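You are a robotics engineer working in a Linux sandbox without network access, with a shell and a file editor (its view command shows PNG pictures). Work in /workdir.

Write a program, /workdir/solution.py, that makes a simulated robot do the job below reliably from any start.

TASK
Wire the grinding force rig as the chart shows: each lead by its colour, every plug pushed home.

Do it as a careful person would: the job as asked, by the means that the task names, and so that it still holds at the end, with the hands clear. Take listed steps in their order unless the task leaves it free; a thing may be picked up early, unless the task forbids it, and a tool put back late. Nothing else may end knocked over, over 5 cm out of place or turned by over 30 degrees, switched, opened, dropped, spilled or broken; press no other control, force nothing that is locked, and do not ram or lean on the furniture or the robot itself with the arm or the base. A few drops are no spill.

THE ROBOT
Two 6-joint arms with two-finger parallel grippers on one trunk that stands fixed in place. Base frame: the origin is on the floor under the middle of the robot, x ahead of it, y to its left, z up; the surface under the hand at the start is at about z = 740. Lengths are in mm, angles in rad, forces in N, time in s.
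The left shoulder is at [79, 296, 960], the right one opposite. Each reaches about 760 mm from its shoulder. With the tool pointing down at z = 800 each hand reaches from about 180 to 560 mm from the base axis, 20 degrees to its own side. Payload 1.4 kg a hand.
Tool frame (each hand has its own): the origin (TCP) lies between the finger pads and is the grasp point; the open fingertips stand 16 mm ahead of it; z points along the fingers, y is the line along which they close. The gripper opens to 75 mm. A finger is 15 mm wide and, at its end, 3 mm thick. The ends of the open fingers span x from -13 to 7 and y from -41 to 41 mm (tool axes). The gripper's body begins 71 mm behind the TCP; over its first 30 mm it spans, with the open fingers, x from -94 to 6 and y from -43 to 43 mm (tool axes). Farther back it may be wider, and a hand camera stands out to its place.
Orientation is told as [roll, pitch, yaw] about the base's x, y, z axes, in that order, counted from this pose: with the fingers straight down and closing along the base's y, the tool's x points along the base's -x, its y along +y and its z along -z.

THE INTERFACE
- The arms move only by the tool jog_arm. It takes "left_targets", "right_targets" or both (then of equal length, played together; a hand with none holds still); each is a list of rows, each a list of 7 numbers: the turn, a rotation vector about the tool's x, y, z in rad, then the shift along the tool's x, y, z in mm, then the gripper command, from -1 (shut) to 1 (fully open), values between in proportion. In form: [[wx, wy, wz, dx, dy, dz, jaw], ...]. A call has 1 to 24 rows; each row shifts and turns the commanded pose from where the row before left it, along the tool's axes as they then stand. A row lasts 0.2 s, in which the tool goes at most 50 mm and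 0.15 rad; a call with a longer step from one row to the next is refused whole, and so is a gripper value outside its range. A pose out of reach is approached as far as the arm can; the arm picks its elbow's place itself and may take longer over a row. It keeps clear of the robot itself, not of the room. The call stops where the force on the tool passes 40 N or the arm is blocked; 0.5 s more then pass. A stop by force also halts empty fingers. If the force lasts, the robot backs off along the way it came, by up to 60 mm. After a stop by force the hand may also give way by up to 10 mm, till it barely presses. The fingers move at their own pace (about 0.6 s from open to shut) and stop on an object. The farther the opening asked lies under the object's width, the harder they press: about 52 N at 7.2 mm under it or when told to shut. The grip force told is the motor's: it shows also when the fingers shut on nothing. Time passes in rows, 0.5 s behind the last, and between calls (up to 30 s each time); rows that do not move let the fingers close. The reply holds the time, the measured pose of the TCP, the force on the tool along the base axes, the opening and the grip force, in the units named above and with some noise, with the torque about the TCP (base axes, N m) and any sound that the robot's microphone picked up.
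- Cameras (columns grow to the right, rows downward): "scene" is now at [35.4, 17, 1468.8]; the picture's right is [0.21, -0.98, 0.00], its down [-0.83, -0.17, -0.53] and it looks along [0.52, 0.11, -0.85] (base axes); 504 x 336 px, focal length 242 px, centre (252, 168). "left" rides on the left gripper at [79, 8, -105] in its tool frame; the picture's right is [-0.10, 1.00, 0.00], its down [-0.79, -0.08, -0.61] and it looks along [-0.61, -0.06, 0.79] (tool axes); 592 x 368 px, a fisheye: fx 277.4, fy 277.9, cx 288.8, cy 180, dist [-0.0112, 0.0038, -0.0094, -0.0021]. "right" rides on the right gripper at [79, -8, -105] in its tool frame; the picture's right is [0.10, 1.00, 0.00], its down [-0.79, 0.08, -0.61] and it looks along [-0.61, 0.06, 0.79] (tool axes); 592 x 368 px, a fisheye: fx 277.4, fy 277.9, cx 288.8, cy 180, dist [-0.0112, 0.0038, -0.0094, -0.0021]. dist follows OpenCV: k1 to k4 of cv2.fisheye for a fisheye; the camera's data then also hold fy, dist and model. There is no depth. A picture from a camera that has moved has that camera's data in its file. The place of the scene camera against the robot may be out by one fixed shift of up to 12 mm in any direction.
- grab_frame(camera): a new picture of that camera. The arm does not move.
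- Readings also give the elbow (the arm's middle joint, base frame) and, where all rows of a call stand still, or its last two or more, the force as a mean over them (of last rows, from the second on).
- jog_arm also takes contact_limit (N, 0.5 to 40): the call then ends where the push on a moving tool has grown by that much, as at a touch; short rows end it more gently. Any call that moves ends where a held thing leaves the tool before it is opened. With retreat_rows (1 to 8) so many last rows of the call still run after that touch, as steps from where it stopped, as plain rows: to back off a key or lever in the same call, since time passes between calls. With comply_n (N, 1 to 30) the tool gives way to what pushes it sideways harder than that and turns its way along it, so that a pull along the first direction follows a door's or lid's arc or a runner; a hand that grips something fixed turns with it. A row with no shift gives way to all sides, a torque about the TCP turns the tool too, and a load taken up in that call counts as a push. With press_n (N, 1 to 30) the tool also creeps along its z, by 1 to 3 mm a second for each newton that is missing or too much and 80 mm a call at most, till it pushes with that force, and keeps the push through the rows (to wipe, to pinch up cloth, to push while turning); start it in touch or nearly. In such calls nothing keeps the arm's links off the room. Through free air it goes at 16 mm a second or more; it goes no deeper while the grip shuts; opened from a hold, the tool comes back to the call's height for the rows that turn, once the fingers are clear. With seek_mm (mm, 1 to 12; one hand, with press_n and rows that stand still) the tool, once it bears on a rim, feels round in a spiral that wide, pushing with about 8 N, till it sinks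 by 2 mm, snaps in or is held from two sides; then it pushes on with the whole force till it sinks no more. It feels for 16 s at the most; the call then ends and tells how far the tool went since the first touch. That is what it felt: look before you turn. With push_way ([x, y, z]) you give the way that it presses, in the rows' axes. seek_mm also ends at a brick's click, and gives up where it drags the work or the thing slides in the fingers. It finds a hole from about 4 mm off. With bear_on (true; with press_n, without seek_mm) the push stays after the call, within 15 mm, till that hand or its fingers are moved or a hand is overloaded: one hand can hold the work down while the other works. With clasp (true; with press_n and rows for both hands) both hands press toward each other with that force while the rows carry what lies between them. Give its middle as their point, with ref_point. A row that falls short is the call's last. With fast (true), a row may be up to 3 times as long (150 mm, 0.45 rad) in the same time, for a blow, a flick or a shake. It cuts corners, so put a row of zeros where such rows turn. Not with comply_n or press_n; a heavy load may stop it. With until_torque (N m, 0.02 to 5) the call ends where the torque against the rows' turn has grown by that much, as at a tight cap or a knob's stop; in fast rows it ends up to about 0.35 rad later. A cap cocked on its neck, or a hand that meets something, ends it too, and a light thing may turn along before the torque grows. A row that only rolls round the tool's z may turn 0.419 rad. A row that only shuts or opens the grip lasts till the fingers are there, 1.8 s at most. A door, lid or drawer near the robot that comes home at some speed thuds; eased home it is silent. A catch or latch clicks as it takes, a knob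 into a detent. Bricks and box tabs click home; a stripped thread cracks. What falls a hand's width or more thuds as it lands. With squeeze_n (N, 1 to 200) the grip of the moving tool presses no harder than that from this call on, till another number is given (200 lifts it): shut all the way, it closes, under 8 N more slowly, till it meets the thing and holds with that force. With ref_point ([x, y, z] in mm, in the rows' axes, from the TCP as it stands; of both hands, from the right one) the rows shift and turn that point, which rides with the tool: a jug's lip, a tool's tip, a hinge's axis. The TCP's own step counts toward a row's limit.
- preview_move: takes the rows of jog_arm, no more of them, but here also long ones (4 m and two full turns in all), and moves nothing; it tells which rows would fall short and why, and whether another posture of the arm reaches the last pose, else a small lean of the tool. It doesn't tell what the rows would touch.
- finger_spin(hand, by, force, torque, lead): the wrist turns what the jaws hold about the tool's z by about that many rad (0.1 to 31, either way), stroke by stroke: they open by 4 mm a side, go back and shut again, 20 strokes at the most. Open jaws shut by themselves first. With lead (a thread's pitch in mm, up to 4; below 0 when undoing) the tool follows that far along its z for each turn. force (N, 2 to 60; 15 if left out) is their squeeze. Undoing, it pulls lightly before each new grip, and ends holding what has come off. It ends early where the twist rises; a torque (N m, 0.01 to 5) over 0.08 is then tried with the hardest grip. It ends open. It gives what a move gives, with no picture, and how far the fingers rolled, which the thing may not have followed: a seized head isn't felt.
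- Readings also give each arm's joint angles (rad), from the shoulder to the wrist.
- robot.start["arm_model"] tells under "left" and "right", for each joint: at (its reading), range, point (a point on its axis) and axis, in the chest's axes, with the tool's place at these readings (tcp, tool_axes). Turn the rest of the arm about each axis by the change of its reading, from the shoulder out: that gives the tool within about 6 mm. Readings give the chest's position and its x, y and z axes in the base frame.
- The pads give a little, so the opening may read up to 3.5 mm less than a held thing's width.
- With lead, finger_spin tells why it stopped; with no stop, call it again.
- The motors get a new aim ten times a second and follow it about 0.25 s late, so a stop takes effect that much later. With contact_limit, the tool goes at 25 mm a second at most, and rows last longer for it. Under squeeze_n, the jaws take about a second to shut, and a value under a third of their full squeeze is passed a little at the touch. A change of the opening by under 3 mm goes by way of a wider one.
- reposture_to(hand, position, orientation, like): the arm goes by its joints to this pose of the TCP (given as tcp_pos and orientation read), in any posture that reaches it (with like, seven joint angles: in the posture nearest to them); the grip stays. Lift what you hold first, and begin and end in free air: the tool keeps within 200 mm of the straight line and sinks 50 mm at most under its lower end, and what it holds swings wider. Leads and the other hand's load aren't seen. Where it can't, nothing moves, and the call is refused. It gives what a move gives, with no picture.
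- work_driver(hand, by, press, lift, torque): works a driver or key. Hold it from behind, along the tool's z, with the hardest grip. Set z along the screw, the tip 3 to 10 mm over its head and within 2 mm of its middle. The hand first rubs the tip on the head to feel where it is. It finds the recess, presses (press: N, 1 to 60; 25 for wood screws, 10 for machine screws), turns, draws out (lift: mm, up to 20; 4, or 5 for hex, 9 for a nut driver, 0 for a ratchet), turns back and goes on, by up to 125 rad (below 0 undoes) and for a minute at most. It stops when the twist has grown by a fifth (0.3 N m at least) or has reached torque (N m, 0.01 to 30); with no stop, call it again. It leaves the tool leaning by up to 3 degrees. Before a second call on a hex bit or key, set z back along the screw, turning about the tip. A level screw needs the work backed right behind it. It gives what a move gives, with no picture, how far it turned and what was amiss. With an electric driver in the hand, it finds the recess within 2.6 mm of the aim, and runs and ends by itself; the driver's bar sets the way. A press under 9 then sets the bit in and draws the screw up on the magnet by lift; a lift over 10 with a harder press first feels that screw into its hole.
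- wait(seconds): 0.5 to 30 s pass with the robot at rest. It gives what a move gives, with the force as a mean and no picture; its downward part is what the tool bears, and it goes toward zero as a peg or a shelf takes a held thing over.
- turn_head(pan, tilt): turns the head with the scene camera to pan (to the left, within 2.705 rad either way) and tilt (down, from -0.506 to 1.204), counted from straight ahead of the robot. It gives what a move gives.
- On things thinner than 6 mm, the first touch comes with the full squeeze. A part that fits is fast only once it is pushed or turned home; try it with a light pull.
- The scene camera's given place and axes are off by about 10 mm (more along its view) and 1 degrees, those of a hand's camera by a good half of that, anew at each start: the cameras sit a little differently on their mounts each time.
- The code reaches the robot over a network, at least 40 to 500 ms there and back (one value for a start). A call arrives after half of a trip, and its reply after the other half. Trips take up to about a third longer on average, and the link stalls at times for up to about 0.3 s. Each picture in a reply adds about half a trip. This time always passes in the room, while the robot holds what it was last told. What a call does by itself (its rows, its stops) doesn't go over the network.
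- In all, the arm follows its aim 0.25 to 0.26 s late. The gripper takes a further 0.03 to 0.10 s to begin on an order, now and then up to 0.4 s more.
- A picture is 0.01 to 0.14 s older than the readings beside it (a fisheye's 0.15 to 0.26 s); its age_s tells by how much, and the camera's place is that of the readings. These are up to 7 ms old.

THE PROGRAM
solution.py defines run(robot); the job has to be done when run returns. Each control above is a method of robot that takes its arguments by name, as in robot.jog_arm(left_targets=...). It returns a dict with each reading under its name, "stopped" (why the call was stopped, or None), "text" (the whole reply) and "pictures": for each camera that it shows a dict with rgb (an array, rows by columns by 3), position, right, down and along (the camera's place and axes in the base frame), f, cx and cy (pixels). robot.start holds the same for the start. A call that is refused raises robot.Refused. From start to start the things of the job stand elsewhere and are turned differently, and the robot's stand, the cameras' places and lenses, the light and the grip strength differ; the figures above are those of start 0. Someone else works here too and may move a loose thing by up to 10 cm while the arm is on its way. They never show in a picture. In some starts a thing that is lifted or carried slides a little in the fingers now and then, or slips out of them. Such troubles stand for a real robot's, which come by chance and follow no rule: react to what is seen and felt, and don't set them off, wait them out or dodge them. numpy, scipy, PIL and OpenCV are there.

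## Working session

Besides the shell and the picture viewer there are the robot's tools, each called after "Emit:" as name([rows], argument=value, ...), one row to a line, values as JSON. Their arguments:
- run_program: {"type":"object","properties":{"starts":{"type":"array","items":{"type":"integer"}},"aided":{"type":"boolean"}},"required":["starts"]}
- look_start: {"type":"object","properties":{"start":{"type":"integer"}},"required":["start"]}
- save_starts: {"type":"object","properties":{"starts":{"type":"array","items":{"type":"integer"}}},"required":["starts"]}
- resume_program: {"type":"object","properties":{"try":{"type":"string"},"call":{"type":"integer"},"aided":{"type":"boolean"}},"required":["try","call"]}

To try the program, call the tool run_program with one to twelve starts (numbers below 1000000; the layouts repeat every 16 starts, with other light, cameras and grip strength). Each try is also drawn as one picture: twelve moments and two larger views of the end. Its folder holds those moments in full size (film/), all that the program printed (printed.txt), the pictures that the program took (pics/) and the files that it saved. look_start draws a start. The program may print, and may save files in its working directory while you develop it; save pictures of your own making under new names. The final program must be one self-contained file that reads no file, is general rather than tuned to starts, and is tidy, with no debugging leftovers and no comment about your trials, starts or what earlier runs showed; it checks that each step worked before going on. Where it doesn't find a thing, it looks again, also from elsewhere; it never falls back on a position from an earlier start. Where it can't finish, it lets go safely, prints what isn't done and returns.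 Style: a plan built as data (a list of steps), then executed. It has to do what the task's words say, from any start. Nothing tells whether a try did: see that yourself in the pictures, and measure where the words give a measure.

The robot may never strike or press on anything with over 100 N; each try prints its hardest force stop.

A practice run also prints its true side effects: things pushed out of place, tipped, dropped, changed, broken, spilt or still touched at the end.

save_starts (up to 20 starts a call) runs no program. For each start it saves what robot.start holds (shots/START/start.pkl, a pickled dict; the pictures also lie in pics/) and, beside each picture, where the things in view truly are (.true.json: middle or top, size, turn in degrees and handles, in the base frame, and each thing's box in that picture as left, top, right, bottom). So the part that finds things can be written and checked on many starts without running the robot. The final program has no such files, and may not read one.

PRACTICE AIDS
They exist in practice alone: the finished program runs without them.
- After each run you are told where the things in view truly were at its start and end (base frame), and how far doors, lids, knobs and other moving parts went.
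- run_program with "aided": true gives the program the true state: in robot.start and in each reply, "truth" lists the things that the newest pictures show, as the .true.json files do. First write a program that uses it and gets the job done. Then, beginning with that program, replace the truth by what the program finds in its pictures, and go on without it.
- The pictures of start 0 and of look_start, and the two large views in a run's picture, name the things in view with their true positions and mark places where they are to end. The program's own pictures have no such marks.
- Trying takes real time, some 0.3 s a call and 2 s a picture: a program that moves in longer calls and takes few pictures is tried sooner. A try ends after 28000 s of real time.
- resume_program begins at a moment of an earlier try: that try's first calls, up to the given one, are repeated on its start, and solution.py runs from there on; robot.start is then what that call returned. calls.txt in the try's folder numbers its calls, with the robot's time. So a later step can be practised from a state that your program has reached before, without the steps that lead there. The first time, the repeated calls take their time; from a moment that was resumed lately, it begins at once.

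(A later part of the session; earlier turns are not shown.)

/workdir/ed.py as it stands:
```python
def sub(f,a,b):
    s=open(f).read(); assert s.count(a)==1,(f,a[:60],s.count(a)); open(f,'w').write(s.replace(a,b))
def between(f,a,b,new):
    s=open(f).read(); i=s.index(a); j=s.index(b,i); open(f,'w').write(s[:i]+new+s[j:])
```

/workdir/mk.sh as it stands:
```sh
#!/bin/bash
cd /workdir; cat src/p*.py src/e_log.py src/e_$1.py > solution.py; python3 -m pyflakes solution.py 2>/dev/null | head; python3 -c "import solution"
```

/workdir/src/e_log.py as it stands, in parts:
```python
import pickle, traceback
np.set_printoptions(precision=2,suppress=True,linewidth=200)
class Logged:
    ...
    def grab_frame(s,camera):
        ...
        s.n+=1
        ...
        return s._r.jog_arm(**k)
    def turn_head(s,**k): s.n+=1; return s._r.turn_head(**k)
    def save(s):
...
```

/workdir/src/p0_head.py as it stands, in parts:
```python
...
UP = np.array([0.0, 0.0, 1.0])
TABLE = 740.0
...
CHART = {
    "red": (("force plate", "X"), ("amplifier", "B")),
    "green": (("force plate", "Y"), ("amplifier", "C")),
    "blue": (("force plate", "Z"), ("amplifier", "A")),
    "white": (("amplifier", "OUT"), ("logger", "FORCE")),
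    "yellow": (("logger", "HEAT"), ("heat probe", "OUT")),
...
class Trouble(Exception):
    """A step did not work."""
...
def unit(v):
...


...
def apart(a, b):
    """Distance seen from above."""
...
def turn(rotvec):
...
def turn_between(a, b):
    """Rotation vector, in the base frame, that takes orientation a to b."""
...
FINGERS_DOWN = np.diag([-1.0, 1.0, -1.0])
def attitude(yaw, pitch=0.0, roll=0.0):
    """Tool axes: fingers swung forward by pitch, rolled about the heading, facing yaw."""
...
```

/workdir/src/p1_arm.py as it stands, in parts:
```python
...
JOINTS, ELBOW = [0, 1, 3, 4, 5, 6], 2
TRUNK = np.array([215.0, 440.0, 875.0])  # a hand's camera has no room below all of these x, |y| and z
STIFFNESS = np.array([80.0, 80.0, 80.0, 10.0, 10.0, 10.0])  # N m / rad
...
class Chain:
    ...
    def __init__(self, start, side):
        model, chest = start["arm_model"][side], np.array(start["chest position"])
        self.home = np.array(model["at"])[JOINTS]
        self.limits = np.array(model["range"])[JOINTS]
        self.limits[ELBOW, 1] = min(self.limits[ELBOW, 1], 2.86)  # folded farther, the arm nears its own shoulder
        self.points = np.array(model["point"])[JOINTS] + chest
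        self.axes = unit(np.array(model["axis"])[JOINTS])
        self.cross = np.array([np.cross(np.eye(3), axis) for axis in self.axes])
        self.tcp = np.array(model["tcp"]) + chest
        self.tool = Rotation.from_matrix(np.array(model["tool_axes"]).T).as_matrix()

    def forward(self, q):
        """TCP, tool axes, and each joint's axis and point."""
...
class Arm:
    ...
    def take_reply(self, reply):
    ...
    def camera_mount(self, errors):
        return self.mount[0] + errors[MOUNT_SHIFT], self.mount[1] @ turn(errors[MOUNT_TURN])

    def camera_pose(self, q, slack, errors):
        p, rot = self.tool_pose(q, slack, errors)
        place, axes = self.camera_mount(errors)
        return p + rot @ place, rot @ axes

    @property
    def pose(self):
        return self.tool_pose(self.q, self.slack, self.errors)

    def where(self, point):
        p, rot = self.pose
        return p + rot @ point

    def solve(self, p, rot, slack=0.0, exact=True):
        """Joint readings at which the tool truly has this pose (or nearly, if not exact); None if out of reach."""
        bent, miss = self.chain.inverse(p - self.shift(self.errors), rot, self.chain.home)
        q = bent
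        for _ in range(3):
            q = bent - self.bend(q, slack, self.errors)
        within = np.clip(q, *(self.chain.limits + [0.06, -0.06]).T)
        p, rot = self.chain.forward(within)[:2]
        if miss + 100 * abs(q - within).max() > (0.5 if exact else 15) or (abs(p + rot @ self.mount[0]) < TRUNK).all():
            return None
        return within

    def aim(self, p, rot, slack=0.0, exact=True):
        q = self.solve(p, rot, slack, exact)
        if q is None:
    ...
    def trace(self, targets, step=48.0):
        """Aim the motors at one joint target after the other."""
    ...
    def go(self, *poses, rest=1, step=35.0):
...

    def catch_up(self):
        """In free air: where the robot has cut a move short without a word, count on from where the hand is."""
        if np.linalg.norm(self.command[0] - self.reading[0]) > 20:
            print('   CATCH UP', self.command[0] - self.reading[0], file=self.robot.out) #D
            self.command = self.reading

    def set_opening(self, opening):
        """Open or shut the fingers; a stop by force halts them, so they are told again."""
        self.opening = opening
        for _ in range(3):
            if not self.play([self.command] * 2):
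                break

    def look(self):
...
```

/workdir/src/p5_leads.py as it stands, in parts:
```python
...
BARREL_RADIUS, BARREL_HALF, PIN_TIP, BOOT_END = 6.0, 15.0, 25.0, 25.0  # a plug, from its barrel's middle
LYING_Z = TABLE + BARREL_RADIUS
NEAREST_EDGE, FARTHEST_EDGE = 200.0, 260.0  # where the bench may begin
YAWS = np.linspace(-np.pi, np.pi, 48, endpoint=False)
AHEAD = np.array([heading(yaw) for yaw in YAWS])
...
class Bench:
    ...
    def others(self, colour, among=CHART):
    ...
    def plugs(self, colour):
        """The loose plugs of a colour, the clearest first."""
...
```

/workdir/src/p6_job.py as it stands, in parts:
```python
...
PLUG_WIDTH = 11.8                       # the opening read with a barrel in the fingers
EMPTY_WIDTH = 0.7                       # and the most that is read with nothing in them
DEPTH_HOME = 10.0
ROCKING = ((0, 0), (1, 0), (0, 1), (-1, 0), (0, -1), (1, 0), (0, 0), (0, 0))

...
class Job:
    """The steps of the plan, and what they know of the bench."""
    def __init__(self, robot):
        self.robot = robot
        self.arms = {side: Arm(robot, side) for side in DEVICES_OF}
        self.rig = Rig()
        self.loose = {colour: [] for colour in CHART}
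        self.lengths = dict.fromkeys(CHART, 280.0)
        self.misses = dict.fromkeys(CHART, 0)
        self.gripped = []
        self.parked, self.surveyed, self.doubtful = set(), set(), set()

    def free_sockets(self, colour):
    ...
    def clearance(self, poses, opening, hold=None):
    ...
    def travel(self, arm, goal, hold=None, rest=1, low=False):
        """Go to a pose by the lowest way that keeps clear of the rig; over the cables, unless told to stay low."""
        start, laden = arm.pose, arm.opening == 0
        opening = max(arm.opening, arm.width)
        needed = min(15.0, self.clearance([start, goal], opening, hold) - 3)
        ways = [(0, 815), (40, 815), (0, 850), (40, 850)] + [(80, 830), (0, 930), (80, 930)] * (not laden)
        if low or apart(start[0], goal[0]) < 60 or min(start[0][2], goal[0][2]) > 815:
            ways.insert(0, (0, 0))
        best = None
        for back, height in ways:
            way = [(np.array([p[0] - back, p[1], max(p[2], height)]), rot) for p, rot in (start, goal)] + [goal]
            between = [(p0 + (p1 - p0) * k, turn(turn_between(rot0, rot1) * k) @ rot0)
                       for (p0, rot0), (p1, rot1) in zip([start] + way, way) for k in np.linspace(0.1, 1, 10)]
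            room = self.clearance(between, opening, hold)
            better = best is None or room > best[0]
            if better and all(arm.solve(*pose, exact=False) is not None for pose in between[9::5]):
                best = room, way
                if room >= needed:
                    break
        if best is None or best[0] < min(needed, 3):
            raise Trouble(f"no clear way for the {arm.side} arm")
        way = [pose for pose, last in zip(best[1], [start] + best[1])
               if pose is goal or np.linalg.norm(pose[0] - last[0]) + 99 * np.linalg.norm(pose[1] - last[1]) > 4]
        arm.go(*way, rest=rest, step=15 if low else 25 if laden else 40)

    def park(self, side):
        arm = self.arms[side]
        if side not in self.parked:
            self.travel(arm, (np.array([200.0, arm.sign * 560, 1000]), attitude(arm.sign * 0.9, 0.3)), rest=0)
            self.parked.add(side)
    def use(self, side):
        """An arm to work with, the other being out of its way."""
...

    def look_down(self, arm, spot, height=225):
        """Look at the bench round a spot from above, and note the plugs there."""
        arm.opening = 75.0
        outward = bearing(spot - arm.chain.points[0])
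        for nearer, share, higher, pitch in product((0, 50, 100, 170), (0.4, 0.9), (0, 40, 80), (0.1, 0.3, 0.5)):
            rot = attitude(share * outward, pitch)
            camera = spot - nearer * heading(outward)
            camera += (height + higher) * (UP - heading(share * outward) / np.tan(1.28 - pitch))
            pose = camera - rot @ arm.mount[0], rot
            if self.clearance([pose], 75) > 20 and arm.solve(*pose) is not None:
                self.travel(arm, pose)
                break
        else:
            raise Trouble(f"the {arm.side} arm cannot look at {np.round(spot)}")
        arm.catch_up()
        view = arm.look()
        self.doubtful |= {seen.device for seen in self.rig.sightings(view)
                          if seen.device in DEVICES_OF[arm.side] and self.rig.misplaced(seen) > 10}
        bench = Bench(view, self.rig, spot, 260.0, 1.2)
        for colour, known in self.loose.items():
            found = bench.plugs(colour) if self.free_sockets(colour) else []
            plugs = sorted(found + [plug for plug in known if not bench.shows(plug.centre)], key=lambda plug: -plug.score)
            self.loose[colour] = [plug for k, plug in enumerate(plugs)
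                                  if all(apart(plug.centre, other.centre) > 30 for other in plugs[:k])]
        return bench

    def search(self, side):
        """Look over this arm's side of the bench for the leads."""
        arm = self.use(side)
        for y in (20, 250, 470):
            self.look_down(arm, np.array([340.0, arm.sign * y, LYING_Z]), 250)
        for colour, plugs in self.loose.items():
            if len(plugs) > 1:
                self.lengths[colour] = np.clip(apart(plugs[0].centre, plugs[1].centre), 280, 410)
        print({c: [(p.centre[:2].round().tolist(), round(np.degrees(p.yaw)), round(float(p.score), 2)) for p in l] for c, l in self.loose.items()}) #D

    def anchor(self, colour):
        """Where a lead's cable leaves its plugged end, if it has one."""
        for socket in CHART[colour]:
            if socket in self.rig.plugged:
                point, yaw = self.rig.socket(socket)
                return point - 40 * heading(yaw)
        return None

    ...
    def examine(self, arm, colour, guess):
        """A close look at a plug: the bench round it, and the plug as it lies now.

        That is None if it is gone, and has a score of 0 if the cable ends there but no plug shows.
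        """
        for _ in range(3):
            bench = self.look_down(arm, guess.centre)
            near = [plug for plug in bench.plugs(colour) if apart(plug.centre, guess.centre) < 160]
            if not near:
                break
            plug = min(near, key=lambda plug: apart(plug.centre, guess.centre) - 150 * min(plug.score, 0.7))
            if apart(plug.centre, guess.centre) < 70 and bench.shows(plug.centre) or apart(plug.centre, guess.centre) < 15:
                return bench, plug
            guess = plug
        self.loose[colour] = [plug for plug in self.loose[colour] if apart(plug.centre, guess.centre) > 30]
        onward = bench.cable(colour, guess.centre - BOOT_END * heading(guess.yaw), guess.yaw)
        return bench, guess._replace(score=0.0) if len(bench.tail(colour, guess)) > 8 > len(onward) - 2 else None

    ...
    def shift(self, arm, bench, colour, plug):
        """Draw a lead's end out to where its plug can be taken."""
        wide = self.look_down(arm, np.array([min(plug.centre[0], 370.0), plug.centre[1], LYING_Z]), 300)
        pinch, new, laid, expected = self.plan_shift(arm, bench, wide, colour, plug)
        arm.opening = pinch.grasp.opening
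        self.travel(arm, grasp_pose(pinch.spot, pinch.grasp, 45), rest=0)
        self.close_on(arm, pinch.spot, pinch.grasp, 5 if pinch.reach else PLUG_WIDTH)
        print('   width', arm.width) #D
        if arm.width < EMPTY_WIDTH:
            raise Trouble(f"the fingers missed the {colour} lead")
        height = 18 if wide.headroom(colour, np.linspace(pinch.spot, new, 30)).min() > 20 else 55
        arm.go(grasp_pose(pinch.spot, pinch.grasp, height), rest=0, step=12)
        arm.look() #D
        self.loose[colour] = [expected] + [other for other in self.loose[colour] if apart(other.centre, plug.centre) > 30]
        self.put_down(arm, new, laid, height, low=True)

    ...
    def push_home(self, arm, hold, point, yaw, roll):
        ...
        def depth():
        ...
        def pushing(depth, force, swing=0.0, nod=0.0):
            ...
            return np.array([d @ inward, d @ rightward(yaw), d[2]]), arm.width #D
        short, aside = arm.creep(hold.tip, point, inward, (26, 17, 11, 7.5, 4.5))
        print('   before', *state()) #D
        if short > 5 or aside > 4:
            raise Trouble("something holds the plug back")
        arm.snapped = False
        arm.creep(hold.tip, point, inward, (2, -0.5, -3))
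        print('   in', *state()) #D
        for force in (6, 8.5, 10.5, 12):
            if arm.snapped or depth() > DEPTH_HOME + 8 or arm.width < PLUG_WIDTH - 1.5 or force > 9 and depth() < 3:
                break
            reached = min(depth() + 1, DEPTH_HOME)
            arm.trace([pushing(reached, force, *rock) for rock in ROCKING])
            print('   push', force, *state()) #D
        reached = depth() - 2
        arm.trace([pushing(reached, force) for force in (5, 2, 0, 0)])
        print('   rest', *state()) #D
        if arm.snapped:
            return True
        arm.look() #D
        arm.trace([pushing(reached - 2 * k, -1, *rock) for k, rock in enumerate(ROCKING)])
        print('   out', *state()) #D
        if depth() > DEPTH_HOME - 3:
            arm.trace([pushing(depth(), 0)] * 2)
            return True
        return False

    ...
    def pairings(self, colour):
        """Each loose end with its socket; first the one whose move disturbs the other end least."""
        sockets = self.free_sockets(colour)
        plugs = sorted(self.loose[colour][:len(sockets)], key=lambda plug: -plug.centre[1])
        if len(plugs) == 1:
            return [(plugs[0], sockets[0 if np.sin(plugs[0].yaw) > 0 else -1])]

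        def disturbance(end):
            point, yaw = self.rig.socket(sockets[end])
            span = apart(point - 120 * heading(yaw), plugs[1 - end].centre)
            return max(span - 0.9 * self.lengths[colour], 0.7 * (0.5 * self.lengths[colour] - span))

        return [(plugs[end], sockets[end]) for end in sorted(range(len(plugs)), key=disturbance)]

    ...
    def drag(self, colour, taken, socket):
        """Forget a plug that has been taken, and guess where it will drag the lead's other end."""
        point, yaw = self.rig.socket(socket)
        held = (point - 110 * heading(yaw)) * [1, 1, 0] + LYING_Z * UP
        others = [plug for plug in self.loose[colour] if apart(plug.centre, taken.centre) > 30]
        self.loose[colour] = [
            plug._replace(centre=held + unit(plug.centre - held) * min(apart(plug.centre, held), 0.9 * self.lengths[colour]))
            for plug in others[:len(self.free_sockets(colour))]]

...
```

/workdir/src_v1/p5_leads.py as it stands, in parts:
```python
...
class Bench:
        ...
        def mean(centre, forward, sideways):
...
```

View /workdir/v/a.png

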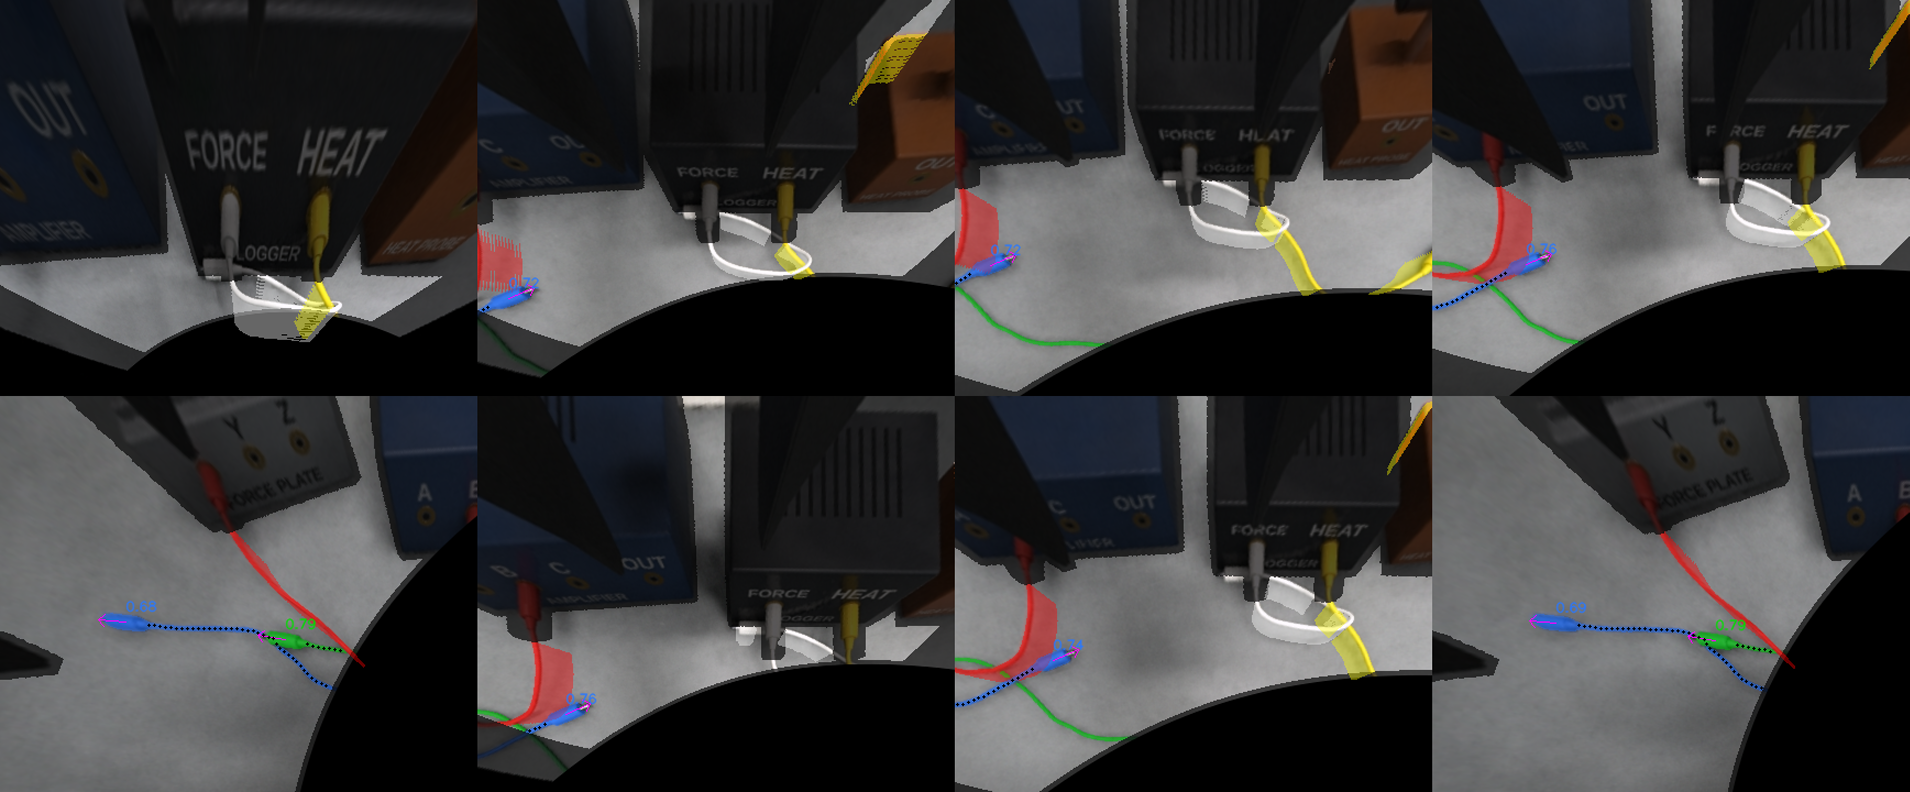

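```bash
cd /workdir && cat > /tmp/e6.py <<'E'
import sys; sys.path.insert(0,'/workdir')
from ed import *
sub('src/p1_arm.py','''        self.limits[ELBOW, 1] = min(self.limits[ELBOW, 1], 2.86)  # folded farther, the arm nears its own shoulder
''','''        self.limits[ELBOW] = 0.74, 2.86  # stretched farther, the arm sways; folded farther, it nears its own shoulder
''')
sub('src/p1_arm.py','''# a hand's camera has no room below all of these x, |y| and z''','''# the robot's own block reaches up to this x, |y| and z''')
sub('src/p1_arm.py','''        p, rot = self.chain.forward(within)[:2]
        if miss + 100 * abs(q - within).max() > (0.5 if exact else 15) or (abs(p + rot @ self.mount[0]) < TRUNK).all():
            return None
        return within
''','''        reached = miss + 100 * abs(q - within).max() < (0.5 if exact else 15)
        return within if reached and not self.meets_trunk(*self.chain.forward(within)[:2]) else None

    def meets_trunk(self, p, rot, margin=0.0):
        return any((abs(point) < TRUNK + margin).all() for point in (p, p + rot @ self.mount[0]))
''')
sub('src/p6_job.py','''            room = self.clearance(between, opening, hold)
            better = best is None or room > best[0]
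''','''            room = self.clearance(between, opening, hold)
            better = (best is None or room > best[0]) and not any(arm.meets_trunk(*pose, -6) for pose in between[10:])
''')
# catch up after every empty-handed travel
sub('src/p6_job.py','''        arm.catch_up()
        view = arm.look()''','''        view = arm.look()''')
sub('src/p6_job.py','''        arm.go(*way, rest=rest, step=15 if low else 25 if laden else 40)
''','''        arm.go(*way, rest=rest, step=15 if low else 25 if laden else 40)
        if not laden and arm.astray:
            print('   ASTRAY', arm.command[0] - arm.reading[0], goal[0], self.robot.n, file=self.robot.out) #D
            arm.start_afresh()
            raise Trouble(f"the {arm.side} arm did not get to {np.round(goal[0])}")
''')
between('src/p1_arm.py','    def catch_up(self):','    def set_opening(','''    @property
    def astray(self):
        """Whether the hand is far from its command: it is held back, or the robot has cut a move short."""
        (p, rot), (at, now) = self.command, self.reading
        return np.linalg.norm(p - at) > 20 or np.linalg.norm(turn_between(now, rot)) > 0.1

    def start_afresh(self):
        """In free air: give the arm a command outright, a little above where it is, to count on from."""
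        p, rot = self.reading[0] + 15 * UP, self.reading[1]
        self.take_reply(self.robot.reposture_to(
            hand=self.side, position=p.tolist(), like=self.reply[self.side + "_joint angles"],
            orientation=Rotation.from_matrix(rot @ FINGERS_DOWN).as_euler("xyz").tolist()))
        self.command = self.reading if self.reply["stopped"] else (p, rot)

''')
# depth cap
sub('src/p6_job.py','''        for force in (6, 8.5, 10.5, 12):
            if arm.snapped or depth() > DEPTH_HOME + 8 or arm.width < PLUG_WIDTH - 1.5 or force > 9 and depth() < 3:
                break
            reached = min(depth() + 1, DEPTH_HOME)
            arm.trace([pushing(reached, force, *rock) for rock in ROCKING])
''','''        home = DEPTH_HOME
        for force in PUSHES:
            if arm.snapped or depth() > home + 8 or arm.width < PLUG_WIDTH - 1.5 or force > 9 and depth() < 3:
                break
            reached = min(depth() + 1, home)
            arm.trace([pushing(reached, force, *rock) for rock in ROCKING])
            if force == PUSHES[0]:
                home = np.clip(depth() + 4, DEPTH_HOME, DEPTH_HOME + 8)
''')
sub('src/p6_job.py','if depth() > DEPTH_HOME - 3:','if depth() > home - 3:')
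sub('src/p6_job.py','DEPTH_HOME = 10.0\n','DEPTH_HOME = 10.0                       # how deep the pin goes\nPUSHES = (6, 8.5, 10.5, 12)             # a harder push would slide the device\n')
# order
sub('src/p6_job.py','''max(span - 0.9 * self.lengths[colour], 0.7 * (0.5 * self.lengths[colour] - span))''','''max(0.4 * (span - 0.9 * self.lengths[colour]), 0.7 * self.lengths[colour] - span)''')
sub('src/p6_job.py','''first the one whose move disturbs the other end least."""''','''first the one whose move drags or, worse, pushes the other end least."""''')
# drop a guess before looking; plausibility
sub('src/p6_job.py','''        for _ in range(3):
            bench = self.look_down(arm, guess.centre)
''','''        for _ in range(3):
            self.forget(colour, guess)
            bench = self.look_down(arm, guess.centre)
''')
sub('src/p6_job.py','''        self.loose[colour] = [plug for plug in self.loose[colour] if apart(plug.centre, guess.centre) > 30]
        onward =''','''        self.forget(colour, guess)
        onward =''')
sub('src/p6_job.py','''    def anchor(self, colour):''','''    def forget(self, colour, gone):
        self.loose[colour] = [plug for plug in self.loose[colour] if apart(plug.centre, gone.centre) > 30]

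    def anchor(self, colour):''')
sub('src/p6_job.py','''        self.loose[colour] = [expected] + [other for other in self.loose[colour] if apart(other.centre, plug.centre) > 30]
''','''        self.forget(colour, plug)
        self.loose[colour].insert(0, expected)
''')
sub('src/p6_job.py','''        others = [plug for plug in self.loose[colour] if apart(plug.centre, taken.centre) > 30]
        self.loose[colour] = [
            plug._replace(centre=held + unit(plug.centre - held) * min(apart(plug.centre, held), 0.9 * self.lengths[colour]))
            for plug in others[:len(self.free_sockets(colour))]]''','''        reach = 0.9 * self.lengths[colour]
        self.forget(colour, taken)
        self.loose[colour] = [plug._replace(centre=held + unit(plug.centre - held) * min(apart(plug.centre, held), reach))
                              for plug in self.loose[colour][:len(self.free_sockets(colour))]]''')
sub('src/p6_job.py','''            found = bench.plugs(colour) if self.free_sockets(colour) else []
''','''            found = self.plugs_on(bench, colour)
''')
sub('src/p6_job.py','''            near = [plug for plug in bench.plugs(colour) if apart''','''            near = [plug for plug in self.plugs_on(bench, colour) if apart''')
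sub('src/p6_job.py','''    def look_down(self, arm, spot, height=225):''','''    def plugs_on(self, bench, colour):
        """The plugs in view that may be a lead's loose ends."""
        if not self.free_sockets(colour):
            return []
        anchor = self.anchor(colour)
        return [plug for plug in bench.plugs(colour) if anchor is None or apart(plug.centre, anchor) < LONGEST_LEAD]

    def look_down(self, arm, spot, height=225):''')
sub('src/p6_job.py','dict.fromkeys(CHART, 280.0)','dict.fromkeys(CHART, SHORTEST_LEAD)')
sub('src/p6_job.py','plugs[1].centre), 280, 410)','plugs[1].centre), SHORTEST_LEAD, LONGEST_LEAD)')
sub('src/p5_leads.py','LYING_Z = TABLE + BARREL_RADIUS\n','LYING_Z = TABLE + BARREL_RADIUS\nSHORTEST_LEAD, LONGEST_LEAD = 280.0, 410.0\n')
sub('src/e_log.py','    def turn_head','    def reposture_to(s,**k): s.n+=1; return s._r.reposture_to(**k)\n    def turn_head')
E
python3 /tmp/e6.py; cat > src/e_settle.py <<'E'
def run(robot):
    robot=Logged(robot); import sys; robot.out=sys.stdout
    job=Job(robot); arm=job.use('right'); arm.opening=75.
    def pose(cam,yaw,pitch):
        rot=attitude(yaw,pitch); return np.array(cam,float)-rot@arm.mount[0],rot
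    A,B=pose((300,-180,950),.1,.4),pose((280,-300,930),-.3,.6)
    def lag(s): print(s,arm.command[0]-arm.reading[0],turn_between(arm.reading[1],arm.command[1]))
    for k in range(3):
        arm.go(A); lag('A'); arm.go(B); lag('B')
        if k<2:
            arm.command=(arm.command[0]+[25,-10,-15],turn(np.array([0,.1,.2]))@arm.command[1]); arm.go(A); lag('drifted'); print(arm.astray)
            arm.start_afresh(); lag('fresh'); print(arm.reply['text'][:300],arm.width)
    P=[pose((373,-180,980),.1,.19),pose((400,-100,982),.16,.18),pose((321,-272,919),.54,.62),pose((295,-181,917),-.06,.63),pose((314,-85,919),-.6,.6),pose((240,-450,1000),-.2,.1),pose((330,130,910),-.6,.6)]
    for p in P:
        job.travel(arm,p); r0=arm.reading; G=[]
        for k in range(2):
            pic=robot.grab_frame(camera='right')['pictures']['right']; G.append(pic)
            if k==0: robot._r.wait(seconds=1.5)
        g=[np.float32(x['rgb'][20:200,100:500].mean(-1)) for x in G]
        print(arm.q,'cam moved',[np.linalg.norm(x['position']-(r0[0]+r0[1]@arm.mount[0])).round(1) for x in G],'px',[np.round(cv2.phaseCorrelate(x,g[-1])[0],1) for x in g[:-1]])
    robot.save()
E
./mk.sh settle
```

```text
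(no output)
```

Emit:
run_program(starts=[39], aided=true)

```text
start 39: the program crashed; ended at 52 s after 35 calls; force stops 0; side effects: none; picture: runs/034_start39/film.png
truly, at the start (base frame, mm): red lead middle [463.0, 225.0, 742.0]; red plug middle [470.0, 430.0, 746.0], turned -2.0 degrees; red plug middle [455.0, 20.0, 746.0], turned -2.0 degrees; green lead middle [421.0, 200.0, 742.0]; green plug middle [421.0, 405.0, 746.0], turned 0.0 degrees; green plug middle [421.0, -5.0, 746.0], turned 0.0 degrees; blue lead middle [373.0, 102.0, 742.0]; blue plug middle [384.0, 306.0, 746.0], turned -3.0 degrees; blue plug middle [363.0, -103.0, 746.0], turned -3.0 degrees; white lead middle [485.0, -306.0, 742.0]; white plug middle [470.0, -162.0, 746.0], turned 6.0 degrees; white plug middle [500.0, -450.0, 746.0], turned 6.0 degrees; yellow lead middle [434.0, -244.0, 742.0]; yellow plug middle [424.0, -99.0, 746.0], turned 4.0 degrees; yellow plug middle [444.0, -388.0, 746.0], turned 4.0 degrees; logger middle [575.0, -179.0, 782.0], turned -91.0 degrees
truly, at the end (base frame, mm): red lead middle [463.0, 225.0, 742.0]; red plug middle [470.0, 430.0, 746.0], turned -2.0 degrees; red plug middle [455.0, 20.0, 746.0], turned -2.0 degrees; green lead middle [421.0, 200.0, 742.0]; green plug middle [421.0, 405.0, 746.0], turned 0.0 degrees; green plug middle [421.0, -5.0, 746.0], turned 0.0 degrees; blue lead middle [373.0, 102.0, 742.0]; blue plug middle [384.0, 306.0, 746.0], turned -3.0 degrees; blue plug middle [363.0, -103.0, 746.0], turned -3.0 degrees; white lead middle [485.0, -306.0, 742.0]; white plug middle [470.0, -162.0, 746.0], turned 6.0 degrees; white plug middle [500.0, -450.0, 746.0], turned 6.0 degrees; yellow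 lead middle [434.0, -244.0, 742.0]; yellow plug middle [424.0, -99.0, 746.0], turned 4.0 degrees; yellow plug middle [444.0, -388.0, 746.0], turned 4.0 degrees; heat probe middle [563.0, -336.0, 803.0], turned -107.0 degrees
A [-1.05 -3.68 -4.41] [-0.01  0.01 -0.  ]
B [-0.16 -1.07  1.14] [-0.   -0.01  0.  ]
drifted [ -8.65  -8.68 -15.61] [-0.01  0.1   0.2 ]
True
fresh [2.4 1.4 7.9] [ 0.01 -0.02  0.  ]
time: 10.2
left_tcp_pos: [199.9, 558.7, 996.0]
left_orientation: [0.005, -0.305, 0.902]
left_force: [0.5, -0.1, 0.1]
left_wrist_torque: [-0.03, 0.04, 0.02]
left_width: 75.0
left_grip_force: 0.0
left_joint angles: [-1.079, -0.03, 0.0, 1.782, 1.087, 1.524, -0.168]
left_elbow: [65.9, 311.1, 1224.1]
rig 75.0
A [-1.35 -1.58 -5.21] [-0.    0.01  0.01]
B [0.14 0.13 2.04] [-0.   -0.01  0.  ]
drifted [ -7.35  -9.08 -16.11] [-0.01  0.1   0.2 ]
True
fresh [2.3 2.2 8.4] [ 0.01 -0.02 -0.  ]
time: 16.7
left_tcp_pos: [199.9, 558.8, 996.1]
left_orientation: [0.005, -0.305, 0.902]
left_force: [1.1, -1.4, -0.1]
left_wrist_torque: [-0.01, 0.08, 0.03]
left_width: 75.0
left_grip_force: 0.0
left_joint angles: [-1.079, -0.03, 0.0, 1.782, 1.087, 1.522, -0.168]
left_elbow: [65.9, 311.1, 1224.1]
ri 75.0
A [-1.35 -2.18 -5.51] [-0.    0.01  0.  ]
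B [-0.46 -0.47  0.94] [-0.   -0.01 -0.  ]
[0.31 0.64 1.31 0.99 1.62 0.22] cam moved [np.float64(0.3), np.float64(0.3)] px [array([-0.2, -0.2])]
[0.46 0.95 0.81 1.24 1.62 0.3 ] cam moved [np.float64(0.3), np.float64(0.4)] px [array([-0.2, -0.3])]
[ 0.21  0.16  2.17  0.22  1.39 -0.27] cam moved [np.float64(0.8), np.float64(0.7)] px [array([0.1, 0. ])]
[0.39 0.15 2.17 0.22 1.83 0.37] cam moved [np.float64(0.5), np.float64(0.6)] px [array([-0.2, -0.2])]
[0.52 0.34 1.88 0.62 2.1  1.04] cam moved [np.float64(0.7), np.float64(0.8)] px [array([-0.2,  0. ])]
[-0.51  0.26  1.83  0.94  1.54 -0.31] cam moved [np.float64(0.5), np.float64(0.3)] px [array([ 0. , -0.1])]
Traceback (most recent call last):
  File "solution.py", line 1654, in run
    job.travel(arm,p); r0=arm.reading; G=[]
    ~~~~~~~~~~^^^^^^^
  File "solution.py", line 1043, in travel
    raise Trouble(f"no clear way for the {arm.side} arm")
<run_path>.Trouble: no clear way for the right arm
```

```bash
cd /workdir && ./mk.sh try && python3 -c "import ast;ast.parse(open('solution.py').read())" && wc -l solution.py src/*.py && cat src/p0_head.py src/p1_arm.py
```

```text
  1648 solution.py
    12 src/e_collect.py
    14 src/e_id.py
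    17 src/e_log.py
    12 src/e_prev.py
    21 src/e_settle.py
     9 src/e_try.py
    84 src/p0_head.py
   225 src/p1_arm.py
   108 src/p2_view.py
   113 src/p3_rings.py
   177 src/p4_rig.py
   261 src/p5_leads.py
   654 src/p6_job.py
  3355 total
"""Wire the grinding force rig as its chart shows.

Lengths are in mm, angles in rad, forces in N, all in the robot's base frame.
"""
from collections import namedtuple
from contextlib import suppress
from itertools import combinations, product

import cv2
import numpy as np
from scipy.optimize import least_squares, minimize
from scipy.spatial.transform import Rotation

UP = np.array([0.0, 0.0, 1.0])
TABLE = 740.0

# The chart: each lead's two sockets, the left one first.
CHART = {
    "red": (("force plate", "X"), ("amplifier", "B")),
    "green": (("force plate", "Y"), ("amplifier", "C")),
    "blue": (("force plate", "Z"), ("amplifier", "A")),
    "white": (("amplifier", "OUT"), ("logger", "FORCE")),
    "yellow": (("logger", "HEAT"), ("heat probe", "OUT")),
}

# The rig from left to right: box size, and each socket's place to the right of the front's middle.
Box = namedtuple("Box", "width depth height sockets")
RIG = {
    "force plate": Box(170, 110, 99, {"X": -45, "Y": 0, "Z": 45}),
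    "amplifier": Box(220, 180, 85, {"A": -80, "B": -35, "C": 10, "OUT": 80}),
    "logger": Box(150, 120, 85, {"FORCE": -35, "HEAT": 35}),
    "heat probe": Box(90, 90, 70, {"OUT": 0}),
}
SOCKET_Z = TABLE + 40
DEVICES_OF = {"left": ("force plate", "amplifier"), "right": ("heat probe", "logger", "amplifier")}


class Trouble(Exception):
    """A step did not work."""


# ---------------------------------------------------------------- geometry

def unit(v):
    return v / (np.linalg.norm(v, axis=-1, keepdims=True) + 1e-12)


def wrap(angle):
    return (angle + np.pi) % (2 * np.pi) - np.pi


def heading(yaw):
    return np.array([np.cos(yaw), np.sin(yaw), 0.0])


def rightward(yaw):
    return heading(yaw - np.pi / 2)


def bearing(v):
    return np.arctan2(v[..., 1], v[..., 0])


def apart(a, b):
    """Distance seen from above."""
    return np.linalg.norm(a[..., :2] - b[..., :2], axis=-1)


def turn(rotvec):
    return Rotation.from_rotvec(rotvec).as_matrix()


def turn_between(a, b):
    """Rotation vector, in the base frame, that takes orientation a to b."""
    return Rotation.from_matrix(b @ a.T).as_rotvec()


FINGERS_DOWN = np.diag([-1.0, 1.0, -1.0])


def attitude(yaw, pitch=0.0, roll=0.0):
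    """Tool axes: fingers swung forward by pitch, rolled about the heading, facing yaw."""
    return Rotation.from_euler("yxz", [-pitch, roll, yaw]).as_matrix() @ FINGERS_DOWN


# ---------------------------------------------------------------- arms

# Sections of a finger along the tool's z: (z, x of its front edge, thickness); its rear edge is at x = 5.5.
FINGER = ((16, -4.5, 2.5), (-4, -32, 5.9), (-45, -62, 32))
JOINTS, ELBOW = [0, 1, 3, 4, 5, 6], 2
TRUNK = np.array([215.0, 440.0, 875.0])  # the robot's own block reaches up to this x, |y| and z
STIFFNESS = np.array([80.0, 80.0, 80.0, 10.0, 10.0, 10.0])  # N m / rad
# What the readings leave out, with usual values and their spread: each joint's offset, sag (rad / N m)
# and backlash; the camera's shift and turn on its mount; the arm's height.
OFFSET, SAG, BACKLASH = slice(0, 6), slice(6, 12), slice(12, 18)
MOUNT_SHIFT, MOUNT_TURN, HEIGHT = slice(18, 21), slice(21, 24), 24
ERROR_USUAL = np.r_[np.zeros(6), 0.05 / STIFFNESS, np.array([1.5, 0.4, 0.4, 1.2, 1.2, 1.3]) / 1000, np.zeros(6), 4.8]
ERROR_SPREAD = np.r_[np.repeat([0.01, 0.05], 3), 0.015 / STIFFNESS, np.full(6, 0.0006), np.repeat([6, 0.012], 3), 1.5]


class Chain:
    """Kinematics of one arm; forward() also takes stacks of joint vectors."""

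    def __init__(self, start, side):
        model, chest = start["arm_model"][side], np.array(start["chest position"])
        self.home = np.array(model["at"])[JOINTS]
        self.limits = np.array(model["range"])[JOINTS]
        self.limits[ELBOW] = 0.74, 2.86  # stretched farther, the arm sways; folded farther, it nears its own shoulder
        self.points = np.array(model["point"])[JOINTS] + chest
        self.axes = unit(np.array(model["axis"])[JOINTS])
        self.cross = np.array([np.cross(np.eye(3), axis) for axis in self.axes])
        self.tcp = np.array(model["tcp"]) + chest
        self.tool = Rotation.from_matrix(np.array(model["tool_axes"]).T).as_matrix()

    def forward(self, q):
        """TCP, tool axes, and each joint's axis and point."""
        angle = (q - self.home)[..., None, None]
        turns = np.eye(3) + np.sin(angle) * self.cross + (1 - np.cos(angle)) * (self.cross @ self.cross)
        rot = np.broadcast_to(np.eye(3), turns.shape[:-3] + (3, 3))
        shift, axes, points = 0.0, [], []
        for j in range(6):
            axes.append(rot @ self.axes[j])
            points.append(rot @ self.points[j] + shift)
            rot = rot @ turns[..., j, :, :]
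            shift = points[-1] - rot @ self.points[j]
        return rot @ self.tcp + shift, rot @ self.tool, np.stack(axes, -2), np.stack(points, -2)

    def weight_torque(self, q):
        """Rough torque (N m) of the links' weight on each joint."""
        tcp, rot, axes, points = self.forward(q)
        masses = [(1, 1.0, points[..., 2, :]), (2, 1.0, points[..., 3, :]),
                  (5, 1.0, tcp + rot @ np.array([-40.0, 0.0, -120.0]))]
        torque = 0.0
        for last_joint, kg, centre in masses:
            moment = np.cross(centre[..., None, :] - points, -0.00981 * kg * UP)
            torque = torque + (moment * axes).sum(-1) * (np.arange(6) <= last_joint)
        return torque

    def inverse(self, p, rot, q):
        """Joints near q for this pose, and how far (mm) they miss it."""
        weight = np.repeat([1.0, 200.0], 3)
        for _ in range(40):
            at, now, axes, points = self.forward(q)
            error = np.r_[p - at, turn_between(now, rot)] * weight
            if np.linalg.norm(error) < 0.005:
                break
            jac = np.hstack([np.cross(axes, at - points), axes]).T * weight[:, None]
            step = np.linalg.solve(jac.T @ jac + 10 * np.eye(6), jac.T @ error)
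            q = np.clip(q + step * min(1.0, 0.4 / (abs(step).max() + 1e-9)), *self.limits.T)
        return q, np.linalg.norm(error)


class Arm:
    """One arm, moved in true coordinates by way of its calibrated errors."""

    def __init__(self, robot, side):
        self.robot, self.side = robot, side
        self.chain = Chain(robot.start, side)
        self.sign = 1 if side == "left" else -1
        # Joint offsets turn the hand, but hardly shift it in the middle of its workspace.
        self.middle = np.array([420.0, self.sign * 280, 820])
        self.middle_q = self.chain.inverse(self.middle, FINGERS_DOWN, self.chain.home)[0]
        self.errors = ERROR_USUAL.copy()
        self.opening = 75.0
        self.snapped = False
        self.q, self.slack = self.chain.home, np.zeros(6)
        self.take_reply(robot.start)
        self.command = self.reading
        picture = robot.start["pictures"][side]
        p, rot = self.reading
        self.mount = rot.T @ (picture["position"] - p), rot.T @ camera_axes(picture)

    def take_reply(self, reply):
        self.reply = reply
        rot = Rotation.from_euler("xyz", reply[self.side + "_orientation"]).as_matrix() @ FINGERS_DOWN
        self.reading = np.array(reply[self.side + "_tcp_pos"]), rot
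        self.pass_through(self.chain.inverse(*self.reading, np.array(reply[self.side + "_joint angles"])[JOINTS])[0])
        self.width = reply[self.side + "_width"]

    def pass_through(self, q):
        """Note that the motors have turned to q, and which way their backlash is taken up (-1 to 1)."""
        self.slack = np.clip(self.slack + (q - self.q) / 0.0015, -1, 1)
        self.q = q

    def bend(self, q, slack, errors):
        return errors[OFFSET] + errors[SAG] * self.chain.weight_torque(q) - errors[BACKLASH] * slack

    def shift(self, errors):
        return self.middle - self.chain.forward(self.middle_q + errors[OFFSET])[0] + errors[HEIGHT] * UP

    def tool_pose(self, q, slack, errors):
        p, rot = self.chain.forward(q + self.bend(q, slack, errors))[:2]
        return p + self.shift(errors), rot

    def camera_mount(self, errors):
        return self.mount[0] + errors[MOUNT_SHIFT], self.mount[1] @ turn(errors[MOUNT_TURN])

    def camera_pose(self, q, slack, errors):
        p, rot = self.tool_pose(q, slack, errors)
        place, axes = self.camera_mount(errors)
        return p + rot @ place, rot @ axes

    @property
    def pose(self):
        return self.tool_pose(self.q, self.slack, self.errors)

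    def where(self, point):
        p, rot = self.pose
        return p + rot @ point

    def solve(self, p, rot, slack=0.0, exact=True):
        """Joint readings at which the tool truly has this pose (or nearly, if not exact); None if out of reach."""
        bent, miss = self.chain.inverse(p - self.shift(self.errors), rot, self.chain.home)
        q = bent
        for _ in range(3):
            q = bent - self.bend(q, slack, self.errors)
        within = np.clip(q, *(self.chain.limits + [0.06, -0.06]).T)
        reached = miss + 100 * abs(q - within).max() < (0.5 if exact else 15)
        return within if reached and not self.meets_trunk(*self.chain.forward(within)[:2]) else None

    def meets_trunk(self, p, rot, margin=0.0):
        return any((abs(point) < TRUNK + margin).all() for point in (p, p + rot @ self.mount[0]))

    def aim(self, p, rot, slack=0.0, exact=True):
        q = self.solve(p, rot, slack, exact)
        if q is None:
            raise Trouble(f"the {self.side} arm does not reach {np.round(p)}")
        return q

    def lead_for(self, q, force, point):
        """How far the soft joints' aim has to lead for a force at a point of the tool."""
        p, rot, axes, points = self.chain.forward(q)
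        return np.cross(axes, p + rot @ point - points) @ force / 1000 / STIFFNESS

    def play(self, poses, step=48.0):
        """Go straight through poses of the motors' own frame; return why the call stopped, if it did."""
        rows, (p0, rot0) = [], self.command
        jaw = float(np.clip(self.opening / 37.5 - 1, -1, 1))
        for p, rot in poses:
            spin = turn_between(rot0, rot)
            count = int(max(np.linalg.norm(p - p0) / step, np.linalg.norm(spin) / 0.14)) + 1
            for k in range(count):
                axes = turn(spin * k / count) @ rot0
                rows.append([*map(float, spin @ axes / count), *map(float, (p - p0) @ axes / count), jaw])
            p0, rot0 = p, rot
        for first in range(0, len(rows), 24):
            self.take_reply(self.robot.jog_arm(**{self.side + "_targets": rows[first:first + 24]}))
            self.snapped |= "snap" in self.reply["text"]
            for l in self.reply["text"].split("\n"): #D
                if "heard" in l or "stopped" in l: print("      !", self.robot.n, l) #D
            if self.reply["stopped"]:
                self.command = self.reading
                return self.reply["stopped"]
        self.command = p0, rot0
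        return None

    def trace(self, targets, step=48.0):
        """Aim the motors at one joint target after the other."""
        return self.play([self.chain.forward(q)[:2] for q in targets], step)

    def go(self, *poses, rest=1, step=35.0):
        targets = [self.aim(*pose, exact=False) for pose in poses]
        for q in targets[:-1]:
            self.pass_through(q)
        if self.trace(targets + targets[-1:] * rest, step):
            raise Trouble(f"the {self.side} arm was stopped: {self.reply['stopped']}")

    def creep(self, point, goal, way, gaps):
        """Bring a point of the tool toward a goal in short straight steps, each mending the last one's error.

        Returns how far the point is then short of its last aim, and how far aside of it.
        """
        for last, gap in zip([np.inf, *gaps], gaps):
            error = goal - gap * way - self.where(point)
            ahead = error @ way
            step = min(ahead, last - gap + 1) * way + 0.85 * (error - ahead * way)
            if self.play([(self.command[0] + step * min(1.0, 25 / np.linalg.norm(step)), self.command[1])]):
                raise Trouble(f"the {self.side} arm was stopped: {self.reply['stopped']}")
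        error = goal - gaps[-1] * way - self.where(point)
        return error @ way, np.linalg.norm(np.cross(error, way))

    @property
    def astray(self):
        """Whether the hand is far from its command: it is held back, or the robot has cut a move short."""
        (p, rot), (at, now) = self.command, self.reading
        return np.linalg.norm(p - at) > 20 or np.linalg.norm(turn_between(now, rot)) > 0.1

    def start_afresh(self):
        """In free air: give the arm a command outright, a little above where it is, to count on from."""
        p, rot = self.reading[0] + 15 * UP, self.reading[1]
        self.take_reply(self.robot.reposture_to(
            hand=self.side, position=p.tolist(), like=self.reply[self.side + "_joint angles"],
            orientation=Rotation.from_matrix(rot @ FINGERS_DOWN).as_euler("xyz").tolist()))
        self.command = self.reading if self.reply["stopped"] else (p, rot)

    def set_opening(self, opening):
        """Open or shut the fingers; a stop by force halts them, so they are told again."""
        self.opening = opening
        for _ in range(3):
            if not self.play([self.command] * 2):
                break

    def look(self):
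        picture = self.robot.grab_frame(camera=self.side)["pictures"][self.side]
        print('      lag', np.round(self.command[0] - self.reading[0], 1), np.round(turn_between(self.reading[1], self.command[1]), 3)) #D
        rot = camera_axes(picture) @ self.mount[1].T
        q = self.chain.inverse(picture["position"] - rot @ self.mount[0], rot, self.q)[0]
        return View(picture, self, q, self.slack)
```

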